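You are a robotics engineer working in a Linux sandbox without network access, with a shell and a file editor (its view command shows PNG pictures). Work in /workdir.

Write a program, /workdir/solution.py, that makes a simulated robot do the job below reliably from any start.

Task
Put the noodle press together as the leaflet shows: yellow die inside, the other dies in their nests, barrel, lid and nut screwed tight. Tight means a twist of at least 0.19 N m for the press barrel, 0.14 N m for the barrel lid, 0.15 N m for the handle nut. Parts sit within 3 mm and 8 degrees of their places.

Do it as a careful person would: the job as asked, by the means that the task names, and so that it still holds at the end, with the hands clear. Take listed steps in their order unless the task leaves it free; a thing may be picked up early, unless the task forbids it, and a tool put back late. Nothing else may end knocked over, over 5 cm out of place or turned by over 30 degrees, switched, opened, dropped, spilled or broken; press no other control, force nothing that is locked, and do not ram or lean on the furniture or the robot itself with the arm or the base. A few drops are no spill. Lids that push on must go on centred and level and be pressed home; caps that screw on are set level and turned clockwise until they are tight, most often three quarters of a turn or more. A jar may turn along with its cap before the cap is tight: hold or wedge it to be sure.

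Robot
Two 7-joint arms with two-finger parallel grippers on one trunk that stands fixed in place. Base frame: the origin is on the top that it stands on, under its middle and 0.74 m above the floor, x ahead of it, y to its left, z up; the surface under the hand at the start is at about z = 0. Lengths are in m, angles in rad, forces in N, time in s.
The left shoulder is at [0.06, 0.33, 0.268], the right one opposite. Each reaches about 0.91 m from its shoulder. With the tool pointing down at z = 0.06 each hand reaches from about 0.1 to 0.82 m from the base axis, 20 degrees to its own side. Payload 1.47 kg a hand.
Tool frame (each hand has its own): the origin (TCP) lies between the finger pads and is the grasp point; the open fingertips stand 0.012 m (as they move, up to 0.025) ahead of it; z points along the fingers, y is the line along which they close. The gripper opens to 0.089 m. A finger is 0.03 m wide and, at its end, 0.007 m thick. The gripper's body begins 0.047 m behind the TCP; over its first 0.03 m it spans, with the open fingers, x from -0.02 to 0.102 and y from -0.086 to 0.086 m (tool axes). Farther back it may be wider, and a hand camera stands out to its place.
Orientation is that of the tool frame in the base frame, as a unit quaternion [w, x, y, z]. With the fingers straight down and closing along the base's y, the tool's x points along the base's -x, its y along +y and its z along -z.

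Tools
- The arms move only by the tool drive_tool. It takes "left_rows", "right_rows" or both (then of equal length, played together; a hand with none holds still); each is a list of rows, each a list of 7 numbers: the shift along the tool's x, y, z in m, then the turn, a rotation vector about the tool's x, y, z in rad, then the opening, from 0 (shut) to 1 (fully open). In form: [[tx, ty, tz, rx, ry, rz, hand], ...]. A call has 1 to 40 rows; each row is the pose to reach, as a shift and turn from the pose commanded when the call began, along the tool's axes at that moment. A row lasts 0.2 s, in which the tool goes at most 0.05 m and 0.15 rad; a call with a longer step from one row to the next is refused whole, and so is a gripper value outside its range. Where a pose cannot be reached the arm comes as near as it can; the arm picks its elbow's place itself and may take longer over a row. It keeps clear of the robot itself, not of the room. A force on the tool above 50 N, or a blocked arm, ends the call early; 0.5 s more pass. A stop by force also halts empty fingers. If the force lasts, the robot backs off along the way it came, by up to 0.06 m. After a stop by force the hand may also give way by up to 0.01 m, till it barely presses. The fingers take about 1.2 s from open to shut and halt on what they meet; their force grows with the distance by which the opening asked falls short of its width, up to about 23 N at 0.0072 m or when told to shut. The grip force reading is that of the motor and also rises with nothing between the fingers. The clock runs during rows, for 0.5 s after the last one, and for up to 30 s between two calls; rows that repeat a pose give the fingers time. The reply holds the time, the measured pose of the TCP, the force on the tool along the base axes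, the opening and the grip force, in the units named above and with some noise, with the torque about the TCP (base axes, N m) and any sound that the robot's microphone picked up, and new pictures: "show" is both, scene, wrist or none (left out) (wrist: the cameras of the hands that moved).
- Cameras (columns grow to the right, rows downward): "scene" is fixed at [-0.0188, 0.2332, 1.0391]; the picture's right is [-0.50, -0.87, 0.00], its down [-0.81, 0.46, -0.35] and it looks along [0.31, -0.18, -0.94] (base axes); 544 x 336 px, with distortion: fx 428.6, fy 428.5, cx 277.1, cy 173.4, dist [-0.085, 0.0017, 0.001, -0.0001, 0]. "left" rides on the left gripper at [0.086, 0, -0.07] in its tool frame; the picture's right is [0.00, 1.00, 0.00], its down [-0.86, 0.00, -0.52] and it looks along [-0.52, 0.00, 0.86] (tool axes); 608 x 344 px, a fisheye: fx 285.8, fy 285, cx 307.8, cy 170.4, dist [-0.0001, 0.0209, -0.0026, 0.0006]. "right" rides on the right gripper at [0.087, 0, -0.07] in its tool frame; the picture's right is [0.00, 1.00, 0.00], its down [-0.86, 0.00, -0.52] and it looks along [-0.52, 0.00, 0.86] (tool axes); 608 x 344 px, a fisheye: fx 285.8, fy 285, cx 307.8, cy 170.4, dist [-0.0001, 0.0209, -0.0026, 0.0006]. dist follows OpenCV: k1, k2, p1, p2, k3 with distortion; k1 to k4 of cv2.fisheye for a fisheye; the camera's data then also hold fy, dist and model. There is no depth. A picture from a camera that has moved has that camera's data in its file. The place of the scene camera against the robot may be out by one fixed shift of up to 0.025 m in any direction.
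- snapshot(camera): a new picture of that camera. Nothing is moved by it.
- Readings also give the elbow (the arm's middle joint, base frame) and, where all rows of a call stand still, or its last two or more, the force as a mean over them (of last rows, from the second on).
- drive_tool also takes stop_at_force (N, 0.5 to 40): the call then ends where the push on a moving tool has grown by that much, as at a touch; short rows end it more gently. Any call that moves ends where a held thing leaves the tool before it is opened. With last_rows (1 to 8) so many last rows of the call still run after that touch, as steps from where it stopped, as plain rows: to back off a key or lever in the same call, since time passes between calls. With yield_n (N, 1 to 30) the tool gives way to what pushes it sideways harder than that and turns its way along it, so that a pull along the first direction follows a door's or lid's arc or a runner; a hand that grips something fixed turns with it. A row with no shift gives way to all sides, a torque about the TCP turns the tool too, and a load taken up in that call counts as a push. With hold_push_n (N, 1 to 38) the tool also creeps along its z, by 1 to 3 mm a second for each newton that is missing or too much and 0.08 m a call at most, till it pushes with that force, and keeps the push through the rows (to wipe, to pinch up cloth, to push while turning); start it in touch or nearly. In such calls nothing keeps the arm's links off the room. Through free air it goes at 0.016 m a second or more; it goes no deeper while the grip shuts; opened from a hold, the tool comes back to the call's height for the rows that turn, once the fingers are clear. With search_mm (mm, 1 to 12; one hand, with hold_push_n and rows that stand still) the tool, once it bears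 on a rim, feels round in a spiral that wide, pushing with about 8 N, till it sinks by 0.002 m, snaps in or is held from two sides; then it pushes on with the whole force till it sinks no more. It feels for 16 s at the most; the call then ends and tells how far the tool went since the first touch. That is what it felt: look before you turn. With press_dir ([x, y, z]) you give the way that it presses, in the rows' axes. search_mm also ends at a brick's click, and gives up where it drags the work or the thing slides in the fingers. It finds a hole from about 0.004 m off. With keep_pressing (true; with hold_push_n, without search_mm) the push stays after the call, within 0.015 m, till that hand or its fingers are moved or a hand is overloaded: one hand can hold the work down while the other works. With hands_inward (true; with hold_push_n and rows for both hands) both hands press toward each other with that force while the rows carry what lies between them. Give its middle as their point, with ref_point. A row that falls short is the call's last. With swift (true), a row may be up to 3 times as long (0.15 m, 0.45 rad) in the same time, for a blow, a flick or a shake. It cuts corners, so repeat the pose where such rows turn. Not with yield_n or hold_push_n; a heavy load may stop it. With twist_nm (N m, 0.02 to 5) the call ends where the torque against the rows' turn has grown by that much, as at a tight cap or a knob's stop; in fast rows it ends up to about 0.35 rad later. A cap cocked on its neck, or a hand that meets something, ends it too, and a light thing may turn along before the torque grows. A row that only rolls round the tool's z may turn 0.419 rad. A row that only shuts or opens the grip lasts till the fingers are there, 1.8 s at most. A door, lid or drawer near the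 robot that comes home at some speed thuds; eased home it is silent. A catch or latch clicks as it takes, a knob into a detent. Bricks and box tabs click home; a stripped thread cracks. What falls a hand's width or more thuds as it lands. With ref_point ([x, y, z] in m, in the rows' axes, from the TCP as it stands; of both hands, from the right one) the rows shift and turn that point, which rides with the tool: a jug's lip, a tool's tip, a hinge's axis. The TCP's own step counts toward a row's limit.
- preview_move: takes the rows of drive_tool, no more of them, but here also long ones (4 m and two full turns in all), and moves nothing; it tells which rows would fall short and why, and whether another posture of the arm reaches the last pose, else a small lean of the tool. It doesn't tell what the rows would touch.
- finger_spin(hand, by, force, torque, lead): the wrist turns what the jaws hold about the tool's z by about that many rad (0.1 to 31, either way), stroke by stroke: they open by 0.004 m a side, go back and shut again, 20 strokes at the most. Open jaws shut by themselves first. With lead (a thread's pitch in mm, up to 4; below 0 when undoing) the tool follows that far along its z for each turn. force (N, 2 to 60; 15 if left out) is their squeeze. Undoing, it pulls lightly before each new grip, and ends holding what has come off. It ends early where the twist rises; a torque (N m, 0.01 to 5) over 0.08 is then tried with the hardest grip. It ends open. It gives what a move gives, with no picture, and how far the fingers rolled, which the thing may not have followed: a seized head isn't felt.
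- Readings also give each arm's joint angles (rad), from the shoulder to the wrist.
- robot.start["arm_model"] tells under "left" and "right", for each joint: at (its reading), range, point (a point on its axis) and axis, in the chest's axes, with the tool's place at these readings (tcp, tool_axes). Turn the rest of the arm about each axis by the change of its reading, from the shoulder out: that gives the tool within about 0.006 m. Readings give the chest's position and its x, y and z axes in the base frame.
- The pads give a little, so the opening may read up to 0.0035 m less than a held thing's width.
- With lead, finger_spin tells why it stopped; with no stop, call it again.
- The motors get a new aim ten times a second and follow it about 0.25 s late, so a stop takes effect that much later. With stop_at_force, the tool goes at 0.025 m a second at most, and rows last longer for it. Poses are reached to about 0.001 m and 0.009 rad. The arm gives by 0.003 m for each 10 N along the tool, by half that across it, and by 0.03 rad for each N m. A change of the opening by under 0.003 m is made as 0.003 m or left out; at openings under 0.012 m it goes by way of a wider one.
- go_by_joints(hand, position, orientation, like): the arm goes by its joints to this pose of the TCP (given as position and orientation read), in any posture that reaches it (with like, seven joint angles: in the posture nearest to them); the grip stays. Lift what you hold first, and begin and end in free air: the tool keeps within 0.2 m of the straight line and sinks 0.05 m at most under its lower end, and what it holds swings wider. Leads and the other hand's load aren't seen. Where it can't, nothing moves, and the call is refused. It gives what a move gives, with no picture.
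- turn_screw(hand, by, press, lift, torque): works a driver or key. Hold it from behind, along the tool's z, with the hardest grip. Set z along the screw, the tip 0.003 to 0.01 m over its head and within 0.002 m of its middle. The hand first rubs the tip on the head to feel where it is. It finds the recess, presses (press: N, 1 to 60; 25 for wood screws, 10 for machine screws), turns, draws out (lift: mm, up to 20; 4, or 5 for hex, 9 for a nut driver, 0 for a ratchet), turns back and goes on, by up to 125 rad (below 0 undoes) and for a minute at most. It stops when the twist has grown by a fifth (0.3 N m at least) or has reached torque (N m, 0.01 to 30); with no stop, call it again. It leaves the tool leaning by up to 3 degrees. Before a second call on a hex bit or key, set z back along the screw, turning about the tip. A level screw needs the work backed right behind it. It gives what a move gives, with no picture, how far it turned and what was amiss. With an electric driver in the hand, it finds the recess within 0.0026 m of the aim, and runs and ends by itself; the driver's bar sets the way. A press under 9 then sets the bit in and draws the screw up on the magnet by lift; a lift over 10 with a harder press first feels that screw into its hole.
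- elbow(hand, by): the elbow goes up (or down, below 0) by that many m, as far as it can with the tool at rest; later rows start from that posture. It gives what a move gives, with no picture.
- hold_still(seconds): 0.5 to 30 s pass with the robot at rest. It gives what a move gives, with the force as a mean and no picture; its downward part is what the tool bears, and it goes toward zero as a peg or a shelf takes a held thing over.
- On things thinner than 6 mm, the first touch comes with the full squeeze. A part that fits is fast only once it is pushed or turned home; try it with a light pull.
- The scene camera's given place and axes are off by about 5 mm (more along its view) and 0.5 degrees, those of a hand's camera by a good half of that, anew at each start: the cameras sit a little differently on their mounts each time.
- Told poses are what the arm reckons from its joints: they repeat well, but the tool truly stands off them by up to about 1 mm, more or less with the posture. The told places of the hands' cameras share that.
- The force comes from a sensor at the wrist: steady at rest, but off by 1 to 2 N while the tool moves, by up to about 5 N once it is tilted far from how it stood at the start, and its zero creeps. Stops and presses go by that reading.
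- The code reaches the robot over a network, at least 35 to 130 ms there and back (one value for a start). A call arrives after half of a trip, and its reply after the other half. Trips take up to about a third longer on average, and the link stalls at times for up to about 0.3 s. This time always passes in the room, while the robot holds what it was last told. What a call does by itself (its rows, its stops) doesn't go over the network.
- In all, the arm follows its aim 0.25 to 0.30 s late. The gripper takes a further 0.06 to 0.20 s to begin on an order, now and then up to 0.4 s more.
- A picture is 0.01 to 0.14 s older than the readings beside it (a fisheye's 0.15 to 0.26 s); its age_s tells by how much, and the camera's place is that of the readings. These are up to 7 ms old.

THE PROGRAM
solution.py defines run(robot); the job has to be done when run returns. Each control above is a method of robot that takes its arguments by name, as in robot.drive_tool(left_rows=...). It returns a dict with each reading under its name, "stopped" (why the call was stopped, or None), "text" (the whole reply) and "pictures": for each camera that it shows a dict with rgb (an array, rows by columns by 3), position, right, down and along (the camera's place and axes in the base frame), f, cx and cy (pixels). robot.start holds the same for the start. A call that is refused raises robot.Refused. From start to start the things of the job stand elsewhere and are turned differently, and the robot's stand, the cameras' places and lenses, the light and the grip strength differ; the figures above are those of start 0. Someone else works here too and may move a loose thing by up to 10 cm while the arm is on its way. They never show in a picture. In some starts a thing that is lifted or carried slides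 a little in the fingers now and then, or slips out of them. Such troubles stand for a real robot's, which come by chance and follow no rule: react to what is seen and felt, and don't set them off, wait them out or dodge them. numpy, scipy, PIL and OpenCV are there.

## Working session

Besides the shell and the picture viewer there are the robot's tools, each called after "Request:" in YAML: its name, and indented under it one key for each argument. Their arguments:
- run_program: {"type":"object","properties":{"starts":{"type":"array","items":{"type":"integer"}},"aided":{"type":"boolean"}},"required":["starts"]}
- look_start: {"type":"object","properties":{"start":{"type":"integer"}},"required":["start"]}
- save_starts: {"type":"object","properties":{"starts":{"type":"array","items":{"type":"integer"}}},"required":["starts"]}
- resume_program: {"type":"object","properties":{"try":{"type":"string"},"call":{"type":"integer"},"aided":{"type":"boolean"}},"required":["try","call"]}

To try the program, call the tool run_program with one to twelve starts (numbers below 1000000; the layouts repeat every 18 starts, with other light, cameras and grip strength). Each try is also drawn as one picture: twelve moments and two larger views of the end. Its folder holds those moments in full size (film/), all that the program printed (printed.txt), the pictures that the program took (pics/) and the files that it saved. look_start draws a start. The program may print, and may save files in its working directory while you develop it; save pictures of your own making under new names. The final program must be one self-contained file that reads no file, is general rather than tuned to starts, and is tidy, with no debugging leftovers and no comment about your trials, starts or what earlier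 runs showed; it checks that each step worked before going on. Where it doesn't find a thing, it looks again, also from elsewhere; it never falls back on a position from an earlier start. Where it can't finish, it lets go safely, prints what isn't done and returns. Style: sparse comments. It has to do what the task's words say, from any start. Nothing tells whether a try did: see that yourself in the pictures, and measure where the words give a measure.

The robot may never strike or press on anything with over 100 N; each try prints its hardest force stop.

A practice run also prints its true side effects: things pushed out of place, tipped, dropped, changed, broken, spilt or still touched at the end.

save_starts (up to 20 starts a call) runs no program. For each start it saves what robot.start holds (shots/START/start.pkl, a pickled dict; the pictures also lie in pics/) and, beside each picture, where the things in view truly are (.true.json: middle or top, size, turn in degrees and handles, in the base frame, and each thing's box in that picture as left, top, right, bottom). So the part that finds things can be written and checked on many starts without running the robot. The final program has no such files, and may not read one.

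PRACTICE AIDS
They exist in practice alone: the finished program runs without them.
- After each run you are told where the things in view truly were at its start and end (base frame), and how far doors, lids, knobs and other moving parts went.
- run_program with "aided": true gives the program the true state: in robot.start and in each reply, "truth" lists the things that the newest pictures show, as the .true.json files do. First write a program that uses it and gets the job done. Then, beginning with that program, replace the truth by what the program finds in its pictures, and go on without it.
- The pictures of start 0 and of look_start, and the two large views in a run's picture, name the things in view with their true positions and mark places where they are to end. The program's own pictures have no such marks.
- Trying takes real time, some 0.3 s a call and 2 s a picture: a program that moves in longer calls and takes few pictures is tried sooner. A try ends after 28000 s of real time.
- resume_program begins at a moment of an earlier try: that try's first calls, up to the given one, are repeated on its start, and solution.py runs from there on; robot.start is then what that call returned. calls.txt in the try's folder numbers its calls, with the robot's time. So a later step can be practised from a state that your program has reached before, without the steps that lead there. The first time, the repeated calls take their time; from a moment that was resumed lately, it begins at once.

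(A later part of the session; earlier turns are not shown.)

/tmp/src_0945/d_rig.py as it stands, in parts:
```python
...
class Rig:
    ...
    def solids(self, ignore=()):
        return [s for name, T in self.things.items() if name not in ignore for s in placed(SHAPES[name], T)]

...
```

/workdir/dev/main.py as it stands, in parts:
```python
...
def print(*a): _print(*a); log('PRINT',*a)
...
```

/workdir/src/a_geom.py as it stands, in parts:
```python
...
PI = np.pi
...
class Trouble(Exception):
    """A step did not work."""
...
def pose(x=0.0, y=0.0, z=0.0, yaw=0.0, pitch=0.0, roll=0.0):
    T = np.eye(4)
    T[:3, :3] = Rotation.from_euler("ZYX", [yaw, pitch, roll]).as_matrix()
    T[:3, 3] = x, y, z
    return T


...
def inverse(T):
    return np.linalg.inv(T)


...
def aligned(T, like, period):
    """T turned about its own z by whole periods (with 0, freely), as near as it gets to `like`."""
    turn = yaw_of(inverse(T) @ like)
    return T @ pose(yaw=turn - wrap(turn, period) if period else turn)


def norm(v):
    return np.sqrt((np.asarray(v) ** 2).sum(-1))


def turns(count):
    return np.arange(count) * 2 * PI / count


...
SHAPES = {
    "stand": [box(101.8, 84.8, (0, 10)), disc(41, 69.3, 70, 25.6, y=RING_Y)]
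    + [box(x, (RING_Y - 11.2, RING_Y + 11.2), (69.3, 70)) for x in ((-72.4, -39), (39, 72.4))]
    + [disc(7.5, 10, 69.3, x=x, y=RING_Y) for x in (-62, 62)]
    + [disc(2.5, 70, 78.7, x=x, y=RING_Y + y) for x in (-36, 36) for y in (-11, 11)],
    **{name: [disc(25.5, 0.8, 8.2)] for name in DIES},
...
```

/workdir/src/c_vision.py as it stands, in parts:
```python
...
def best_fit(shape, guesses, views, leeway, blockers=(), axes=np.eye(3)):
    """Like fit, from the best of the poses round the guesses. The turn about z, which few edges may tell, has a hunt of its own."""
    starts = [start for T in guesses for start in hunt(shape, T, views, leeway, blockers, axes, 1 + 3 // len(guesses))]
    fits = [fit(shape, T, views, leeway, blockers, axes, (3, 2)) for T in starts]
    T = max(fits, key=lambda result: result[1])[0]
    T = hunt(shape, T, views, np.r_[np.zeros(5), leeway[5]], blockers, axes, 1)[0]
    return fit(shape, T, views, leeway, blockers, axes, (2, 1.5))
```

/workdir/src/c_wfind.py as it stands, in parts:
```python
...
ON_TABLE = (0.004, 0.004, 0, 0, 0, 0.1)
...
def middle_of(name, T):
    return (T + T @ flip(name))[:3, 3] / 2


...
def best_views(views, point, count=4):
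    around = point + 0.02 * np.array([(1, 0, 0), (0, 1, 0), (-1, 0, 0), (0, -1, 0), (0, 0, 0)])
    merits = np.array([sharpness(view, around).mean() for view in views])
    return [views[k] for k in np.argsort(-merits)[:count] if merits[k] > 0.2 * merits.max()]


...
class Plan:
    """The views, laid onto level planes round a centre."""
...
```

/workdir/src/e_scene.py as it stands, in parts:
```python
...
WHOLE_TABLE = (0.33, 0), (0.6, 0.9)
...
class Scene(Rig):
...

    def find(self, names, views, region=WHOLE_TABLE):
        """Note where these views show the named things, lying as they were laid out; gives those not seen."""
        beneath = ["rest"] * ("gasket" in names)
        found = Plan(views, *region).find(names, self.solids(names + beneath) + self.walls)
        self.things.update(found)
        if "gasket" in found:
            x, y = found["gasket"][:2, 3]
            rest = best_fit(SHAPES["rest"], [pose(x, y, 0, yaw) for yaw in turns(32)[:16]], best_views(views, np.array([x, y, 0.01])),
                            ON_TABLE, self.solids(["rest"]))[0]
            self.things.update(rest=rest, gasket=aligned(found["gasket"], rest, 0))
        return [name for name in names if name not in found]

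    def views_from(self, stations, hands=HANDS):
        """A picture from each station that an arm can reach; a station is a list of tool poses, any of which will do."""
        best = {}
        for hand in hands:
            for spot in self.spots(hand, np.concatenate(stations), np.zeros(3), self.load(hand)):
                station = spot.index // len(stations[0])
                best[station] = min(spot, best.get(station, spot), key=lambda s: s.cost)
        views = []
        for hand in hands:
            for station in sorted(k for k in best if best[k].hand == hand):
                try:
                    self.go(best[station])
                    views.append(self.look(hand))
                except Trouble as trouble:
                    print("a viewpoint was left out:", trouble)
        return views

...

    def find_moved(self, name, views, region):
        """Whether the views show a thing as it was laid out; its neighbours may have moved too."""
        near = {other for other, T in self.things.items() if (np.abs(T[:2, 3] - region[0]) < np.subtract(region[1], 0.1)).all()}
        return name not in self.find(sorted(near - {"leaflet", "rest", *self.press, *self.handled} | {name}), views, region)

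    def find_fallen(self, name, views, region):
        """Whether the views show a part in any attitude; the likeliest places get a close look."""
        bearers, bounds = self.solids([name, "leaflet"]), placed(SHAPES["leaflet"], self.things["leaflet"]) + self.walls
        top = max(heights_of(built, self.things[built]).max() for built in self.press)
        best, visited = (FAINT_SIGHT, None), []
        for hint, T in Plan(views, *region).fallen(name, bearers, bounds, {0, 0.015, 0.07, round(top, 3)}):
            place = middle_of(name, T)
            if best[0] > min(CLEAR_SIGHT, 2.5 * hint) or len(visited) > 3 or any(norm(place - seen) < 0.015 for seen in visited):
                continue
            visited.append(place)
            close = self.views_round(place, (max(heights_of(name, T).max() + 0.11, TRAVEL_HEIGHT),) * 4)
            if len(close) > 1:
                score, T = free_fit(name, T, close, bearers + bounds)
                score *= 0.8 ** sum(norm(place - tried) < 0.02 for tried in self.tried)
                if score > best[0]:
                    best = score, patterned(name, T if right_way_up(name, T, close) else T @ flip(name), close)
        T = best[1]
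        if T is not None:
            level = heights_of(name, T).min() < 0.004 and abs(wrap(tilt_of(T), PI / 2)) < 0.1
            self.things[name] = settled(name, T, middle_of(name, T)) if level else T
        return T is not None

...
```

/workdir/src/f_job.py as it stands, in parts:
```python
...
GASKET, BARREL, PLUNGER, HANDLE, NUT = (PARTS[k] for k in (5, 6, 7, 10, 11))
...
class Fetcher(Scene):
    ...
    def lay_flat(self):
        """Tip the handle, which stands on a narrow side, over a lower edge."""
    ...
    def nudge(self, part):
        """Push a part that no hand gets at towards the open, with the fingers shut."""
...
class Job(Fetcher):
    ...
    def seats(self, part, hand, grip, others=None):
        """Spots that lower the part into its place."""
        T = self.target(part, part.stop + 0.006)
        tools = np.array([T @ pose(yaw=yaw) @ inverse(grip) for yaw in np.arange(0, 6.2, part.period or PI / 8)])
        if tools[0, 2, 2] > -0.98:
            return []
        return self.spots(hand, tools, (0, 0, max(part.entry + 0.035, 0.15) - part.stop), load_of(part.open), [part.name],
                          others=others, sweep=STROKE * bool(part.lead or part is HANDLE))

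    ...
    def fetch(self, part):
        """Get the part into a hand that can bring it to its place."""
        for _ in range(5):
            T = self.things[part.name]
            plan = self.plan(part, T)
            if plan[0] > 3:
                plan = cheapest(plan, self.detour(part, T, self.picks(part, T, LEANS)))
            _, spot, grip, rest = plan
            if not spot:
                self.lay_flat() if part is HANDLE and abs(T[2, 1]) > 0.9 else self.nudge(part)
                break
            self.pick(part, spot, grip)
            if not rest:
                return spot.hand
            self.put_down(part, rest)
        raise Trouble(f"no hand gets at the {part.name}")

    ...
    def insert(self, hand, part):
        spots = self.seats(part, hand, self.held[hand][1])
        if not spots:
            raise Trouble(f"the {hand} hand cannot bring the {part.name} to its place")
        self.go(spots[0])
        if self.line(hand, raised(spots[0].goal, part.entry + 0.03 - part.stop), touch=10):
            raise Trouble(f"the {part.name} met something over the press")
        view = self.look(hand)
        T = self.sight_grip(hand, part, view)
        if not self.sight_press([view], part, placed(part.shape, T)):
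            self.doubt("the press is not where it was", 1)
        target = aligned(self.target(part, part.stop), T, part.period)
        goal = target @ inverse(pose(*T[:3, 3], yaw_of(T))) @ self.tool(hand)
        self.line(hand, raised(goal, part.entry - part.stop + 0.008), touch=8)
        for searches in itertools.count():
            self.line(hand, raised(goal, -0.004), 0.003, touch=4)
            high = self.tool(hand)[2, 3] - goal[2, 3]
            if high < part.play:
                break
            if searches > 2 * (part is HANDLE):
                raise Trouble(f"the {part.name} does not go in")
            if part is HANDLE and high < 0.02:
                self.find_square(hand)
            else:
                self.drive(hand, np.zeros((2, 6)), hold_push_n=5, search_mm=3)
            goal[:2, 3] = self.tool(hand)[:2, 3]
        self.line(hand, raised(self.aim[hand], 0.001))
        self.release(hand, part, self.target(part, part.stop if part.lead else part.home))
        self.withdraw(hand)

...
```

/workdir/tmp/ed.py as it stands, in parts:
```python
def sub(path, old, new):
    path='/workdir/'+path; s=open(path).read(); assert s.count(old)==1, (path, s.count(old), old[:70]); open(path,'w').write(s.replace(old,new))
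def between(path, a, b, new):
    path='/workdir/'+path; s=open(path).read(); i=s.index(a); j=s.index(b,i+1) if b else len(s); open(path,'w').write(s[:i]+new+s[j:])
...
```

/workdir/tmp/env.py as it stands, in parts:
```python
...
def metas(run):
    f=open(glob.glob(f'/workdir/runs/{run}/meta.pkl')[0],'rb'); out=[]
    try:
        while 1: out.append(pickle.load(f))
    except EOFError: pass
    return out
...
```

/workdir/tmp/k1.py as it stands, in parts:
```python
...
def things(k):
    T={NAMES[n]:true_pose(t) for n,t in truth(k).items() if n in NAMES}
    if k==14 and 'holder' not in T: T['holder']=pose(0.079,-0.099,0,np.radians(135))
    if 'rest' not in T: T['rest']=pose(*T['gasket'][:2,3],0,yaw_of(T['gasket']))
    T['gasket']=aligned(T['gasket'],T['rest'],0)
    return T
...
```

```bash
cd /workdir && cat src/c_vision.py; cat tmp/env.py; cat tmp/f2.py; cat sl.sh; ls runs | tail -20
```

```text
# ---------------------------------------------------------------- seeing

FAR = 5.0
WOOD = np.float32([1.21, 1, 0.71])
TO_TONE = np.float32([[1 / 3, 1, 0], [1 / 3, -1, 1], [1 / 3, 0, -1]])


def sample(image, uv):
    flat = np.asarray(uv, np.float32).reshape(-1, 2)
    grid = np.resize(flat, (len(flat) // 1024 + 1, 1024, 2))
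    values = cv2.remap(image, grid, None, cv2.INTER_LINEAR, borderMode=cv2.BORDER_CONSTANT)
    return values.reshape(grid.size // 2, -1)[:len(flat)].reshape(uv.shape[:-1] + image.shape[2:])


def edge_field(image, floor):
    """Direction of the colour edges as a doubled angle, of length near 1 where they stand above `floor`."""
    gx, gy = (cv2.Sobel(image, cv2.CV_32F, k, 1 - k, scale=1 / 8) for k in (1, 0))
    xx, yy, xy = (cv2.GaussianBlur((a * b).sum(2), (0, 0), 0.8) for a, b in ((gx, gx), (gy, gy), (gx, gy)))
    return np.dstack([xx - yy, 2 * xy]) / (xx + yy + np.float32(floor) ** 2)[..., None]


def balanced(image, mask):
    """The picture, divided by the colour that the table has in it."""
    pixels = image[mask][::7] + 1
    tint = WOOD * np.median(pixels)
    for _ in range(2):
        like = norm((np.log(pixels / tint) @ TO_TONE)[:, 1:]) < 0.13
        if like.sum() > 500:
            tint = np.median(pixels[like], 0)
    return image / tint


class View:
    """A picture of a hand's fisheye camera. `mount` corrects the camera's told pose; its views share it."""

    def __init__(self, picture, mount, tool, width, robot_balls):
        self.mount, self.told = mount, pose(*picture["position"])
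        self.told[:3, :3] = np.array([picture["right"], picture["down"], picture["along"]]).T
        self.focal, self.centre = np.array([picture["f"], picture["fy"]]), np.array([picture["cx"], picture["cy"]])
        self.bend = np.r_[picture["dist"][::-1], 1]
        image = cv2.GaussianBlur(np.asarray(picture["rgb"], np.float32), (0, 0), 0.6)
        self.range = self.unhidden(image.shape[:2], tool, width, robot_balls)
        self.image = balanced(image, self.range == FAR)
        grain = norm(np.diff(self.image, axis=0))[self.range[1:] == FAR]
        self.floor = max(2.2 * np.median(grain), 0.02)

    @property
    def frame(self):
        return self.told @ self.mount

    @property
    def eye(self):
        return self.frame[:3, 3]

    def project(self, points):
        local = (points - self.eye) @ self.frame[:3, :3]
        side = np.hypot(local[..., 0], local[..., 1]) + 1e-12
        angle = np.minimum(np.arctan2(side, local[..., 2]), 1.7)
        return local[..., :2] * (angle * np.polyval(self.bend, angle ** 2) / side)[..., None] * self.focal + self.centre

    def unhidden(self, size, tool, width, robot_balls):
        """How far each pixel sees before the lens's rim or the robot is in the way."""
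        free = np.full(size, FAR, np.float32)
        for ball in robot_balls[np.argsort(-norm(robot_balls[:, :3] - self.eye))]:
            ray = ball[:3] - self.eye
            if ray @ self.frame[:3, 2] > 0.3 * norm(ray) > 0.4 * ball[3]:
                rim = ball[:3] + ball[3] * ring(16) @ np.linalg.svd(ray[None])[2][1:]
                cv2.fillPoly(free, [self.project(rim).astype(np.int32)], float(norm(ray)))
        margin = 0.001 if self.mount[:3, 3].any() else 0.004
        link = box(12, (500 * width - 4, 500 * width + 55), (-62, 1000 * reach_of_tips(width) - 55))
        for solid in placed(finger_shape(width) + [link, link.moved(pose(yaw=PI))], tool):
            corners = Solid(solid.frame, solid.half + margin).corners()
            cv2.fillConvexPoly(free, cv2.convexHull(self.project(corners).astype(np.int32)), 0)
        free[:3] = free[-3:] = free[:, :3] = free[:, -3:] = 0
        return free * cv2.circle(np.zeros(size, np.uint8), self.centre.astype(int), int(1.06 * self.focal[0]), 1, -1)

    def sees(self, points):
        return sample(self.range, np.round(self.project(points))) > norm(points - self.eye)


def hidden(solids, points, eye, skin=3e-4):
    """Whether a solid lies between each point and the eye."""
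    covered = np.zeros(len(points), bool)
    for solid in solids:
        start = (points - solid.frame[:3, 3]) @ solid.frame[:3, :3]
        ray = (eye - points) @ solid.frame[:3, :3] + 1e-12

        def circle(radius):
            square = (ray[:, :2] ** 2).sum(1)
            middle = -(start[:, :2] * ray[:, :2]).sum(1) / square
            half = np.sqrt(np.maximum(middle ** 2 - ((start[:, :2] ** 2).sum(1) - radius ** 2) / square, 0))
            return middle - half, middle + half

        bounds = np.sort([(sign * (solid.half - skin) - start) / ray for sign in (-1, 1)], 0)
        if solid.radius:
            bounds[:, :, 0] = bounds[:, :, 1] = circle(solid.radius - skin)
        enter, leave = np.maximum(bounds[0].max(1), 0), np.minimum(bounds[1].min(1), 1)
        if solid.bore:
            inner = circle(solid.bore + skin)
            leave = np.where((inner[0] <= enter) & (leave <= inner[1]), -1, leave)
        covered |= enter < leave
    return covered


def outline(solids, eye, angle):
    """Points and directions along the edges and silhouettes that the eye can see, about `angle` apart."""
    points, directions = [], []
    for solid in solids:
        half, lines, arcs = solid.half, [], []
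        spacing = angle * norm(solid.frame[:3, 3] - eye)
        if solid.radius:
            local = carry(inverse(solid.frame), eye[None])[0]
            graze = np.arccos(min(solid.radius / (norm(local[:2]) + 1e-9), 1))
            facing = np.arctan2(local[1], local[0])
            for side in facing + np.array([-graze, graze] if graze else []):
                lines.append((solid.radius * np.array([np.cos(side), np.sin(side), 0]), 2))
            for radius, z in itertools.product({solid.radius, solid.bore} - {0}, (-half[2], half[2])):
                a = facing + turns(int(2 * PI * radius / spacing) + 4)
                arcs.append((np.c_[radius * np.cos(a), radius * np.sin(a), z + 0 * a], np.c_[-np.sin(a), np.cos(a), 0 * a]))
        else:
            lines = [(np.roll((0, a, b), k) * half, k) for k in range(3) for a in (-1, 1) for b in (-1, 1)]
        for middle, k in lines:
            count = round(2 * half[k] / spacing)
            along = ((np.arange(count) + 0.5) / max(count, 1) * 2 - 1) * half[k]
            arcs.append((middle + np.outer(along, np.eye(3)[k]), np.tile(np.eye(3)[k], (count, 1))))
        points += [carry(solid.frame, p) for p, _ in arcs]
        directions += [d @ solid.frame[:3, :3].T for _, d in arcs]
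    points, directions = np.vstack(points), np.vstack(directions)
    seen = ~hidden(solids, points, eye)
    return points[seen], directions[seen]


def trace(view, solids, blockers, pixels=3.0):
    """The visible outline: its points, and their places and normals in the picture."""
    points, directions = outline(solids, view.eye, pixels / view.focal[0])
    seen = view.sees(points) & ~hidden(blockers, points, view.eye)
    points, directions = points[seen], directions[seen]
    uv = view.project(points)
    tangent = view.project(points + 1e-4 * directions) - uv
    return points, uv, tangent[:, ::-1] * (1, -1) / (norm(tangent)[:, None] + 1e-12)


def levers(view, shape, T, blockers, axes):
    """Places and normals of the outline, and how far it moves along them with a step of the shape or of the camera."""
    points, uv, normals = trace(view, placed(shape, T), blockers)
    pull = np.stack([((view.project(points + 1e-5 * axis) - uv) * normals).sum(1) for axis in np.eye(3)], 1) / 1e-5
    R = view.frame[:3, :3]
    return uv, normals, np.c_[pull @ axes, np.cross(points - T[:3, 3], pull) @ axes, -pull @ R, np.cross(view.eye - points, pull) @ R]


def stepped(T, step, axes):
    return shifted(from_vector(np.r_[0, 0, 0, axes @ step[3:6]]) @ shifted(T, -T[:3, 3]), T[:3, 3] + axes @ step[:3])


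def edges_along(view, uv, normals, reach):
    """At every half pixel along each normal: the offset, the slope of the colour, and up to 1 where an edge lies."""
    offsets = np.arange(-2 * reach - 3, 2 * reach + 4) / 2
    along = normals[:, ::-1] * (1, -1)
    profile = sum(sample(view.image, (uv + k * along)[:, None] + offsets[:, None] * normals[:, None]) for k in (-1, 0, 1)) / 3
    slope = norm(profile[:, 2:] - profile[:, :-2])
    before, here, after = slope[:, :-2], slope[:, 1:-1], slope[:, 2:]
    fine = np.clip(0.25 * (after - before) / np.maximum(2 * here - before - after, 1e-9), -0.25, 0.25)
    return offsets[2:-2] + fine, here, here ** 2 / (here ** 2 + (2 * view.floor) ** 2) * ((here >= before) & (here > after))


def fit(shape, T, views, leeway, blockers=(), axes=np.eye(3), reaches=(3, 2, 1.5), mount=None):
    """Move a shape onto the edges near it in the views; gives its pose and the share of its outline that shows as edges.
    `leeway` is the likely error of its shift and turn along `axes`. Given the views' `mount`, that is corrected too."""
    spread = np.r_[leeway, (0,) * 6 if mount is None else (0.003,) * 3 + (0.006,) * 3] + 1e-9
    total, support = np.zeros(12), 0.0
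    for reach in reaches:
        rows = []
        for view in views:
            uv, normals, J = levers(view, shape, T, blockers, axes)
            offsets, slope, edges = edges_along(view, uv, normals, reach)
            best = np.arange(len(uv)), (edges * slope ** 0.25 * np.exp(-(offsets / reach) ** 2)).argmax(1)
            rows.append((J, offsets[best], edges[best]))
        J, offset, weight = map(np.concatenate, zip(*rows))
        if len(J) < 10:
            return T, 0.0
        step = np.zeros(12)
        for scale in np.linspace(0.7, 0.3, 5) * reach:
            trust = weight / (1 + ((offset - J @ step) / scale) ** 2) ** 2 / 4
            step = np.linalg.solve((J.T * trust) @ J + np.diag(spread ** -2.0), J.T @ (trust * offset) - total / spread ** 2)
        support = np.mean(weight * np.exp(-0.5 * (offset - J @ step) ** 2 / 0.8 ** 2))
        total += step
        T = stepped(T, step, axes)
        if mount is not None:
            mount[:] = mount @ from_vector(step[6:])
    return T, support


SCATTER = np.random.default_rng(0).normal(size=(3000, 6)) * np.linspace(0.2, 1.4, 3000)[:, None]


def hunt(shape, T, views, leeway, blockers, axes, count):
    """The `count` poses, among many within the leeway, that put most of the outline onto edges."""
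    steps, hits, moves = SCATTER * leeway, [], []
    for view in views:
        uv, normals, J = levers(view, shape, T, blockers, axes)
        if len(uv):
            edges = cv2.GaussianBlur(np.float32(edges_along(view, uv, normals, 30)[2]), (0, 1), 2)
            moves.append(np.float32(J[:, :6] @ steps.T))
            hits.append(np.take_along_axis(edges, np.clip(2 * moves[-1] + 61.5, 0, 122).astype(int), 1))
    if not hits:
        return [T]
    merit, moves, poses = np.vstack(hits).mean(0), np.vstack(moves)[::5], []
    for _ in range(count):
        best = merit.argmax()
        poses.append(stepped(T, steps[best], axes))
        merit[np.mean((moves - moves[:, best, None]) ** 2, 0) < 4] = 0
    return poses


def best_fit(shape, guesses, views, leeway, blockers=(), axes=np.eye(3)):
    """Like fit, from the best of the poses round the guesses. The turn about z, which few edges may tell, has a hunt of its own."""
    starts = [start for T in guesses for start in hunt(shape, T, views, leeway, blockers, axes, 1 + 3 // len(guesses))]
    fits = [fit(shape, T, views, leeway, blockers, axes, (3, 2)) for T in starts]
    T = max(fits, key=lambda result: result[1])[0]
    T = hunt(shape, T, views, np.r_[np.zeros(5), leeway[5]], blockers, axes, 1)[0]
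    return fit(shape, T, views, leeway, blockers, axes, (2, 1.5))
import pickle,time,json,glob,sys
sys.path.insert(0,'/workdir')
import os
for f in sorted(glob.glob('/workdir/src/[a-y]_*.py')): exec(compile(open(f).read(),f,'exec'))
Part.middle=lambda p,T: middle_of(p.name,T)
np.set_printoptions(precision=3,suppress=True,linewidth=150)
NAMES={'press stand':'stand','thin noodle die':'yellow die','flat noodle die':'green die','thick noodle die':'orange die','wide noodle die':'blue die','die holder':'holder','barrel gasket':'gasket','press plunger':'plunger','buffer ring':'buffer ring','press handle':'handle','press barrel':'barrel','barrel lid':'lid','handle nut':'nut','leaflet':'leaflet','wooden rest':'rest'}
def true_pose(t):
    n=NAMES[t['name']]; a=np.radians(t['yaw']); x,y,z=t['centre']
    if n=='barrel' and t['foot_top_z'][1]-t['foot_top_z'][0]<0.07: return pose(x,y,z,a,PI/2)@pose(z=-0.04)
    return pose(x,y,t['foot_top_z'][0],a)
class Fake:
    Refused=RuntimeError
    def __init__(s,k): s.start=pickle.load(open(f'/workdir/shots/{k}/start.pkl','rb'))
class Kin:
    """kinematic stand-in for the robot"""
    Refused=RuntimeError
    def __init__(s,k):
        s.start=pickle.load(open(f'/workdir/shots/{k}/start.pkl','rb')); s.s=dict(s.start); s.s['pictures']={}; s.n=0
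        s.arms={h:Arm(s.start['arm_model'][h],np.array([0,0,0.268])) for h in HANDS}
    def put(s,h,q):
        T=s.arms[h].forward(np.array([q]))[0][0]; s.s=dict(s.s); s.n+=1
        s.s[h+'_joint angles']=list(q); s.s[h+'_position']=T[:3,3].tolist(); s.s[h+'_orientation']=np.roll(Rotation.from_matrix(T[:3,:3]).as_quat(),1).tolist(); return s.s
    def go_by_joints(s,hand,position,orientation,like): return s.put(hand,like)
    def drive_tool(s,left_rows=None,right_rows=None,**kw):
        h='left' if left_rows else 'right'; a=s.arms[h]; q=np.array([s.s[h+'_joint angles']]); T=a.forward(q)[0][0]
        for r in left_rows or right_rows: q,_=a.follow((T@from_vector(np.array(r[:6])))[None],q)
        s.s[h+'_grip_width']=r[6]*MAX_WIDTH; return s.put(h,q[0])
def records(run):
    f=open(glob.glob(f'/workdir/runs/{run}/views.pkl')[0],'rb'); start=pickle.load(f); out=[]
    try:
        while 1: out.append(pickle.load(f))
    except EOFError: pass
    return start,out
def sheet(ims,cols,out='/workdir/tmp/a.png'):
    H=max(i.shape[0] for i in ims);W=max(i.shape[1] for i in ims)
    ims=[cv2.copyMakeBorder(np.ascontiguousarray(i),0,H-i.shape[0],0,W-i.shape[1],0) for i in ims]
    while len(ims)%cols: ims.append(np.zeros_like(ims[0]))
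    cv2.imwrite(out,np.vstack([np.hstack(ims[j:j+cols]) for j in range(0,len(ims),cols)])[...,::-1])
class Rec:
    def __init__(s,st): s.start=st
def load(run,tags=None):
    st,R=records(run); r=Scene(Rec(st)); V=[]
    for x in R:
        if tags and x['tag'] not in tags: continue
        r.state=x['state']
        for h,p in x['state']['pictures'].items():
            if h not in HANDS: continue
            v=r.view(h)
            v.hand,v.tag,v.rgb,v.tool,v.truth,v.n,v.width=h,x['tag'],p['rgb'],r.tool(h),{n:true_pose(t) for n,t in x['truth'].items()},x['n'],r.width(h); V.append(v)
    return r,V
def draw(v,solids,k=2,crop=True,blockers=(),gamma=0.8,pad=25,mask=False):
    im=(255*np.clip(v.rgb/np.percentile(v.rgb,99),0,1)**gamma).astype(np.uint8)
    if mask: im[v.range<FAR]//=2; im[v.range<FAR,2]+=100
    im=cv2.resize(im,None,fx=k,fy=k,interpolation=cv2.INTER_CUBIC if k>1 else cv2.INTER_AREA); U=[]
    for s in solids:
        P,uv,n=trace(v,s,blockers); U.append(uv)
        for p in (uv+0.5)*k-0.5: cv2.circle(im,tuple(np.round(p*16).astype(int).tolist()),8 if k<3 else 14,(0,255,0),-1,cv2.LINE_AA,4)
    U=np.vstack(U) if U else []
    if crop and len(U):
        a=np.maximum((U.min(0)-pad)*k,0).astype(int); b=((U.max(0)+pad)*k).astype(int); im=im[a[1]:b[1],a[0]:b[0]]
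    return im[::-1,::-1]

RUNS=['019_start3','020_start21','020_start18','020_start2','020_start10']+[f'022_start{k}' for k in(37,40,41,42,43,52,53)]

def metas(run):
    f=open(glob.glob(f'/workdir/runs/{run}/meta.pkl')[0],'rb'); out=[]
    try:
        while 1: out.append(pickle.load(f))
    except EOFError: pass
    return out
def loadm(run):
    """scene, views (with calibrated mounts), metas"""
    M=metas(run); st,R=records(run); r=Scene(Rec(st))
    if M:
        for h in HANDS: r.mounts[h][:]=M[0]['mounts'][h]
    V=[]
    for x in R:
        r.state=x['state']
        for h,p in x['state']['pictures'].items():
            if h not in HANDS: continue
            v=r.view(h)
            v.hand,v.tag,v.rgb,v.tool,v.truth,v.n,v.width=h,x['tag'],p['rgb'],r.tool(h),{n:true_pose(t) for n,t in x['truth'].items()},x['n'],r.width(h); v.raw=x['truth']; V.append(v)
    return r,V,M
exec(open('/workdir/tmp/env.py').read())
import sys
rows=[]
for run in sys.argv[1:]:
    r,V,M=loadm(run); S=[v for v in V if v.tag=='survey']; T=S[-1].truth; raw=S[-1].raw
    st=M[0]['things']; walls=placed(BEHIND_LEAFLET,st['leaflet']); taken=placed(SHAPES['stand'],st['stand'])+placed(SHAPES['leaflet'],st['leaflet'])+walls
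    out=[]
    for look in LOOKS[2:]:
        mid=np.array(raw[look.name]['centre'])
        P=Plan(S,mid[:2],(0.13,0.13)); pr=P.proposals(look,P.lay(look.height,['table',look.name])); pr=pr[norm(pr[:,3:5]-mid[:2])<0.02]
        if not len(pr): out.append(0); continue
        _,c,yaw,x,y,_,tb=pr[0]; bv=best_views(S,np.array([x,y,look.height]))
        t,s=best_fit(look.shape,[pose(x,y,0,yaw)@v for v in look.variants],bv,ON_TABLE,taken)
        out.append(s*np.sqrt(c)/look.usual*(1 if tb>0.33 else -1))
    r.things={n:st[n] for n in('leaflet','stand')}; r.walls=walls
    miss=r.find([p.name for p in PARTS],S); PT={p.name:p for p in PARTS}
    bad=[n for n,X in r.things.items() if n in PT and norm((PT[n].middle(X)-raw[n]['centre'])[:2])>0.005]
    if 'barrel' in r.things and abs(wrap(np.arctan2(r.things['barrel'][1,2],r.things['barrel'][0,2])-np.arctan2(st['barrel'][1,2],st['barrel'][0,2])))>0.2: bad.append('barrel turned')
    print(run[4:].ljust(8),len(S),' '.join(f'{x:5.2f}' for x in out),miss,bad,flush=True); rows.append(out)
print('           ',' '.join(l.name[:5].rjust(5) for l in LOOKS[2:])); print('median     ',' '.join(f'{x:5.2f}' for x in np.median(rows,0)))
#!/bin/bash
grep -E "^(=====|DROP|SEARCH|PRINT|PUT|PICK|GOT${2:+|$2})" runs/$1/log.txt | grep -v CRASH | sed -e 's/, /,/g' -e 's/ \+/ /g' -e 's/ False$//' -e 's/ z=-\?0.0\/0 tilt=0.0\/0//' | cut -c1-100
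033_start8
034_start26
034_start35
034_start49
034_start58
035_start11
035_start13
035_start6
035_start8
036_start11
036_start13
036_start9
037_start12
037_start13
038_start13
039_start13
040_start13
041_start100
041_start101
041_start105
```

```bash
cd /workdir && grep -E "^FOUND" runs/041_start100/log.txt | cut -c1-120; ./sl.sh 041_start100 | head -60; OMP_NUM_THREADS=1 python tmp/f2.py 041_start100 041_start101 041_start105
```

```text
FOUND leaflet err=[4.2, 0.2] z=0.0/0 tilt=0.0/0 yaw=-92/-91
FOUND stand err=[-0.0, -0.2] z=-0.0/0 tilt=0.0/0 yaw=-59/-59
FOUND green die err=[-2.2, -1.6] z=0.0/0 tilt=0.0/0 yaw=145/-35
FOUND orange die err=[-0.8, 0.1] z=0.0/0 tilt=0.0/0 yaw=-75/-75
FOUND blue die err=[-1.5, 0.2] z=-0.0/0 tilt=0.0/0 yaw=124/-57
FOUND holder err=[-0.7, -2.7] z=0.0/0 tilt=0.0/0 yaw=128/128
FOUND yellow die err=[0.1, 1.5] z=0.0/0 tilt=0.0/0 yaw=153/-86
FOUND gasket err=[-0.8, -2.2] z=14.0/14 tilt=0.0/0 yaw=56/-124
FOUND barrel err=[-1.3, -1.8] z=27.4/0 tilt=90.0/90 yaw=-170/100
FOUND plunger err=[0.6, -0.2] z=0.0/0 tilt=0.0/0 yaw=-14/80
FOUND lid err=[0.1, 0.4] z=0.0/0 tilt=0.0/0 yaw=3/-69
FOUND buffer ring err=[-1.2, 0.1] z=-0.0/0 tilt=0.0/0 yaw=0/7
FOUND handle err=[0.0, 0.8] z=0.0/0 tilt=0.0/0 yaw=-157/-158
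FOUND nut err=[0.1, 0.2] z=0.0/0 tilt=0.0/0 yaw=-0/-49
FOUND rest err=[-1.9, -1.2] z=0.0/0 tilt=0.0/0 yaw=56/-124
===== green die call 66 cpu 39
PICK green die right 0.6 lean 0
===== orange die call 91 cpu 41
PICK orange die left 0.5 lean 0
PRINT the press is not where it was
PUT orange die 0.3 [ 0.4603 -0.0001 0.0315]
SEARCH press err=[-0.0,-0.2] yaw=-59/-59
PICK orange die right 0.5 lean 0
===== blue die call 148 cpu 68
PICK blue die left 1.0 lean 22
PUT blue die 0.3 [0.3666 0.4486 0.0347]
PICK blue die left 0.5 lean 0
===== holder call 185 cpu 80
PICK holder left 1.4 lean 37
PUT holder 0.3 [0.3721 0.4809 0.0476]
PICK holder left 0.3 lean 0
===== yellow die call 221 cpu 86
PICK yellow die left 0.3 lean 0
===== gasket call 238 cpu 91
PICK gasket left 2.6 lean 0
PRINT the press is not where it was
PUT gasket 0.4 [0.475 0.2548 0.0309]
SEARCH press err=[-0.2,-0.5] yaw=-59/-59
PICK gasket left 0.8 lean 0
===== barrel call 295 cpu 114
PRINT no hand gets at the barrel
SEARCH barrel err=[-0.9,-2.1] z=27.4/0 tilt=90.0/90 yaw=-171/100
PICK barrel right 1.9 lean 22
PUT barrel 0.9 [0.2573 0.057 0.0492]
PICK barrel right 0.2 lean 0
===== tighten barrel call 437
===== plunger call 467 cpu 173
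PICK plunger left 0.0 lean 0
===== lid call 485 cpu 175
PICK lid left 0.2 lean 0
===== tighten lid call 503
===== buffer ring call 529 cpu 181
PICK buffer ring right 0.3 lean 0
PRINT the right hand cannot bring the buffer ring to its place
PUT buffer ring 0.3 [0.2501 0.0601 0.0337]
PICK buffer ring left 0.6 lean 0
PRINT the press is not where it was
PUT buffer ring 0.4 [0.4601 0.4199 0.0337]
SEARCH press err=[0.6,-1.0] yaw=-59/-59
PICK buffer ring left 0.4 lean 0
===== handle call 607 cpu 195
PICK handle left 0.5 lean 0
===== nut call 632 cpu 200
PICK nut left 0.3 lean 0
PRINT the nut is not where it was
SEARCH nut err=[1.1,-1.3] yaw=-3/-49
PICK nut left 1.1 lean 22
PUT nut 0.3 [ 0.3675 -0.211 0.0379]
PICK nut left 0.4 lean 0
===== tighten nut call 685
PRINT no free way for the left arm
PRINT the press is put together
start100 20  1.27  1.16  1.46  1.36  1.42  1.08  0.95  0.90  1.15  1.13  1.36  0.96 [] []
start101 20  1.40  1.40  1.26  1.04  1.32  1.08  1.16  0.96  1.22  0.85  0.87  0.97 [] []
start105 20  1.39  1.04  1.70  1.29  1.48  0.91  1.17  1.05  0.93  1.25  1.14  1.30 [] []
            green orang blue  yello gaske plung buffe   nut   lid holde barre handl
median       1.39  1.16  1.46  1.29  1.42  1.08  1.16  0.96  1.15  1.13  1.14  0.97
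```

```bash
cd /workdir && cat > tmp/g1.py <<'E'
exec(open('/workdir/tmp/env.py').read())
M=metas('041_start100'); last=None
for m in M:
    if 'barrel' in m['things']:
        p=middle_of('barrel',m['things']['barrel']).round(3)
        if last is None or norm(p-last)>0.003: print(m['n'],m['meta'],p,m['things']['stand'][:2,3],m['things']['leaflet'][:2,3])
        last=p
E
OMP_NUM_THREADS=1 python tmp/g1.py; cat dev/shift.py
```

```text
66 surveyed [0.204 0.058 0.027] [0.394 0.181] [0.647 0.109]
280 sight gasket [0.636 0.336 0.027] [0.394 0.18 ] [0.647 0.109]
398 searched barrel [0.204 0.058 0.027] [0.394 0.18 ] [0.647 0.109]
421 sight barrel [0.249 0.06  0.04 ] [0.394 0.18 ] [0.647 0.109]
436 check barrel [0.426 0.2   0.134] [0.394 0.181] [0.647 0.109]
466 check barrel [0.426 0.199 0.127] [0.394 0.18 ] [0.647 0.109]
544 place buffer ring [0.434 0.267 0.126] [0.412 0.237] [0.647 0.109]
591 sight buffer ring [0.426 0.199 0.126] [0.395 0.18 ] [0.647 0.109]

class Shift(Dev):
    """test harness: spoils the program's belief of the press's place at some steps"""
    def spoil(s,tag):
        if tag in SPOIL and not s.attempt:
            S=s.things['stand']; a=np.random.default_rng(s.robot.n).uniform(0,7); M=S@pose(0.06*np.cos(a),0.06*np.sin(a),0,0.4)@inverse(S); log('SPOIL',tag)
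            for n in s.press: s.things[n]=M@s.things[n]
    def insert(s,h,p): s.spoil(p.name); return super().insert(h,p)
    def tighten(s,p): s.spoil('t'+p.name); return super().tighten(p)
    def find_press(s):
        try: super().find_press()
        finally: log('SEARCH press',s.err('stand',s.things['stand']))
Dev=Shift
SPOIL=('orange die','gasket','tbarrel','buffer ring','nut')
```

```bash
cd /workdir && cat tmp/ed.py && cp -r src /tmp/src_1325 && cat > tmp/e1.py <<'E'
exec(open('/workdir/tmp/ed.py').read())
between(E,'    def find(self, names, views, region=WHOLE_TABLE):','    def views_from(','''    def find(self, names, views, region=WHOLE_TABLE, neighbours=()):
        """Note where these views show the named things, lying as they were laid out; gives those not seen.
        Their neighbours may have moved too, but not far."""
        sought = [*names, *neighbours]
        taken = self.solids(sought + ["rest"] * ("gasket" in sought)) + self.walls
        found = {name: T for name, T in Plan(views, *region).find(sought, taken).items()
                 if name in names or norm(middle_of(name, T) - middle_of(name, self.things[name])) < 0.13}
        self.things.update(found)
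        if "gasket" in found:
            x, y = found["gasket"][:2, 3]
            guesses, close = [pose(x, y, 0, yaw) for yaw in turns(32)[:16]], best_views(views, np.array([x, y, 0.01]))
            rest = best_fit(SHAPES["rest"], guesses, close, ON_TABLE, self.solids(["rest"]))[0]
            self.things.update(rest=rest, gasket=aligned(found["gasket"], rest, 0))
        return [name for name in names if name not in found]

''')
between(E,'    def find_moved(','    def find_fallen(','''    def find_moved(self, name, views, region):
        """Whether the views show a thing as it was laid out."""
        centre, half = region
        near = {thing for thing, T in self.things.items() if (np.abs(T[:2, 3] - centre) + 0.1 < half).all()}
        return not self.find([name], views, region, sorted(near - {name, "leaflet", "rest", *self.press, *self.handled}))

''')
sub(F,'''            raise Trouble(f"the {part.name} met something over the press")''','''            self.press_lost = True
            raise Trouble(f"the {part.name} met something over the press")''')
sub(F,'''            if not spot:
                self.lay_flat() if part is HANDLE and abs(T[2, 1]) > 0.9 else self.nudge(part)
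                break
''','''            if not spot:
                if part is HANDLE and abs(T[2, 1]) > 0.9:
                    self.lay_flat()
                else:
                    self.nudge(part)
                break
''')
sub(F,'''        tools = np.array([T @ pose(yaw=yaw) @ inverse(grip) for yaw in np.arange(0, 6.2, part.period or PI / 8)])''','''        yaws = turns(round(2 * PI / part.period) if part.period else 16)
        tools = np.array([T @ pose(yaw=yaw) @ inverse(grip) for yaw in yaws])''')
E
python tmp/e1.py; for f in src/[a-y]_*.py; do awk -v f=$f 'length>120{print f":"NR": "length}' $f; done | wc -l
```

```text
def sub(path, old, new):
    path='/workdir/'+path; s=open(path).read(); assert s.count(old)==1, (path, s.count(old), old[:70]); open(path,'w').write(s.replace(old,new))
def between(path, a, b, new):
    path='/workdir/'+path; s=open(path).read(); i=s.index(a); j=s.index(b,i+1) if b else len(s); open(path,'w').write(s[:i]+new+s[j:])
A,V,W,D,E,F=('src/'+n+'.py' for n in('a_geom','c_vision','c_wfind','d_rig','e_scene','f_job'))
50
```

```bash
cd /workdir && for f in src/[a-y]_*.py; do awk -v f=$f 'length>120{print substr(f,5,3)":"NR":"$0}' $f; done
```

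```text
a_g:163:    "holder": [disc(29.45, 6.5, 29.7, 26.55), disc(25, 0, 8, 19.5)] + [box(x, 6, (6.5, 13)) for x in ((-40, -29), (29, 40))],
a_g:166:    "barrel": [disc(25.5, 0, 10.5), disc(27.4, 10.5, 43.3), disc(25.5, 43.3, 69.5), disc(25.5, 69.5, 80), disc(22.5, 0, 80)],
b_a:51:        self.column = np.array([(*self.base, z, 0.05) for z in np.arange(0.04, 0.25, 0.03)] + [(*self.base, -0.015, 0.07)])
b_a:115:            found += [q[there]] + [self.folded(turns(10) + self.random.random(), 0.15, 0.46, roll) for roll in (-2.4, 2.4)]
c_v:121:                arcs.append((np.c_[radius * np.cos(a), radius * np.sin(a), z + 0 * a], np.c_[-np.sin(a), np.cos(a), 0 * a]))
c_v:150:    return uv, normals, np.c_[pull @ axes, np.cross(points - T[:3, 3], pull) @ axes, -pull @ R, np.cross(view.eye - points, pull) @ R]
c_v:161:    profile = sum(sample(view.image, (uv + k * along)[:, None] + offsets[:, None] * normals[:, None]) for k in (-1, 0, 1)) / 3
c_v:165:    return offsets[2:-2] + fine, here, here ** 2 / (here ** 2 + (2 * view.floor) ** 2) * ((here >= before) & (here > after))
c_v:169:    """Move a shape onto the edges near it in the views; gives its pose and the share of its outline that shows as edges.
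c_v:186:            step = np.linalg.solve((J.T * trust) @ J + np.diag(spread ** -2.0), J.T @ (trust * offset) - total / spread ** 2)
c_v:218:    """Like fit, from the best of the poses round the guesses. The turn about z, which few edges may tell, has a hunt of its own."""
c_w:90:        turned = cv2.warpAffine(self.masks, cv2.getRotationMatrix2D((size // 2,) * 2, -np.degrees(yaw), 1), (size, size))
c_w:96:LEAFLET_FOOT = [box(210, (-95, -65), (0, 1))], [box(210, (-110, -95), (0, 1))] + [box(x, (-100, -65), (0, 1)) for x in ((-300, -215), (215, 300))]
c_w:174:    merit = sum(sample(darkness(view, face_grid(T @ pose(z=0.009), 40)), 40 + 2 * holes).mean(-1).max(0) for view in views)
c_w:212:        """Rows of merit, how well the colour stands out, yaw, x, y and z, and the share of table round it; the best first."""
c_w:218:                              in ((likenesses[look.name], patch), (edges[..., 0], rim[..., 0]), (edges[..., 1], rim[..., 1])))
c_w:237:                free = (distance(taken, found[:, 3:6] + (0, 0, 0.005)) > 0.008) & ((found[:, 6] > 0.33) | (look.name == "leaflet"))
c_w:242:                    T, support = best_fit(look.shape, [pose(x, y, 0, yaw) @ variant for variant in look.variants], views, ON_TABLE, taken)
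c_w:255:        """Scored poses of a part that may lie in any way, on the table or on the solids `bearers` at the heights `bases`."""
c_w:268:                if np.minimum(distance(bearers, hull), hull[:, 2]).min() < 0.012 and distance(bounds, hull).min() > -0.004:
d_r:21:        self.hand, self.goal, self.back, self.way, self.park, self.cost, self.index = hand, goal, back, way, park, cost, index
d_r:79:        own = np.min([ball_gap(end, upper), ball_gap(end[:, 5:], fore[:, :-2]), ball_gap(moving, self.arms[hand].column),
d_r:80:                      ball_gap(moving, self.arms[other(hand)].column), ball_gap(balls, others), ball_gap(balls, MAST) + 0.02], 0)
d_r:84:        """The goals that this hand can reach along -back, and roll on from by `sweep`, with nothing in the way; the best first."""
d_r:149:                self.things[name] = pose(*fall[(distance(self.solids(["leaflet"]), fall) < 0.01) | (fall[:, 2] == 0)][-1])
e_s:33:        """A picture from each station that an arm can reach; a station is a list of tool poses, any of which will do."""
e_s:56:        return self.views_from([[self.things["leaflet"] @ downward((along, -before - shift, 0.33), heading, lean) for shift in (0, -0.05, 0.05)]
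e_s:99:        yield self.views_of_table([(0.3, places, 0, 0.35), (0.3, places[::-1], PI, 0.35), (0.3, (-0.2, 0.2), -PI / 2, 0.2)])
e_s:100:        yield self.views_of_table([(0.15, 1.4 * places, PI / 2, 0.3), (0.5, 1.4 * places[::-1], -PI / 2, 0.4), (0.7, places, 0, 0.4)])
e_s:122:        return not self.find([name], views, region, sorted(near - {name, "leaflet", "rest", *self.press, *self.handled}))
e_s:131:            if best[0] > min(CLEAR_SIGHT, 2.5 * hint) or len(visited) > 3 or any(norm(place - seen) < 0.015 for seen in visited):
f_j:6:    """Given in mm: its width between the pads and the height of the fingertips over its foot, then the height of its foot
f_j:7:    where it meets the press, where lowering it ends, and where it belongs. A thread has a lead and a twist (N m) to reach.
f_j:27:            tools = [downward(T[:3, 3] + along * T[:3, 2], heading + turn, lean) @ pose(z=depth - reach) for turn in (0, PI) for lean in leans
f_j:33:                     for heading in self.headings for aside in {self.aside, -self.aside} for lean in ([0] if self.aside else leans)]
f_j:109:        return self.spots(hand, tools, way_back(tools), load_of(part.open), [part.name], 4.0 * np.repeat(list(ways), 16))
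f_j:156:        self.held[hand] = part.name, shifted(inverse(self.tool(hand)) @ T, (0, (inverse(goal) @ self.tool(hand))[1, 3], 0))
f_j:177:        onward = {(s.hand, s.index): s.cost for hand in HANDS for s in best_of(self.spots(hand, ends, shifts, load, [name], costs))}
f_j:178:        spots = [s for hand in HANDS for s in self.spots(hand, starts, way_back(starts), load) if (hand, s.index) in onward]
f_j:193:        frames = [pose(*middle_of("handle", T)[:2], heights_of("handle", T).min(), yaw_of(T) + turn) for turn in (0, PI)]
f_j:196:        starts, ends = (np.array([frame @ turn @ tool for frame in frames for tool in tools]) for turn in (pose(), tipping))
f_j:223:                    pushes.append((shifted(tool, -behind * way), shifted(tool, 0.025 * way), cost + abs(lean), 0.05 * way))
f_j:253:        return self.spots(hand, tools, (0, 0, max(part.entry + 0.035, 0.15) - part.stop), load_of(part.open), [part.name],
f_j:317:        shape = placed([s for name in self.press if name != part.name for s in placed(SHAPES[name], self.things[name])], inverse(T))
f_j:328:        T, support = best_fit(part.shape, [held], [view], (0.0006, 0.0003, 0.002, 0.002, 0.003, 0.04), axes=tool[:3, :3])
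f_j:365:        """Turn the handle, pressing lightly, till it has passed a square's quarter turn; then turn it back with the plunger."""
f_j:375:            if support * np.sqrt(tint(part.name, T, views, blockers)) > part.shows and norm((T - target)[:2, 3]) < 0.005:
f_j:395:        """The best pair of spots: one hand takes an end of the handle, level and along a heading, and the other the nut."""
f_j:400:        for hold in best_of(s for hand in HANDS for s in self.spots(hand, tools, -0.06 * tools[:, :3, 2], load, ["handle", "nut"], costs)):
f_j:441:            if self.stroke(hand, STROKE, torque=part.twist, lead=part.lead) and self.stroke(hand, 1.0, torque=part.twist, lead=part.lead):
```

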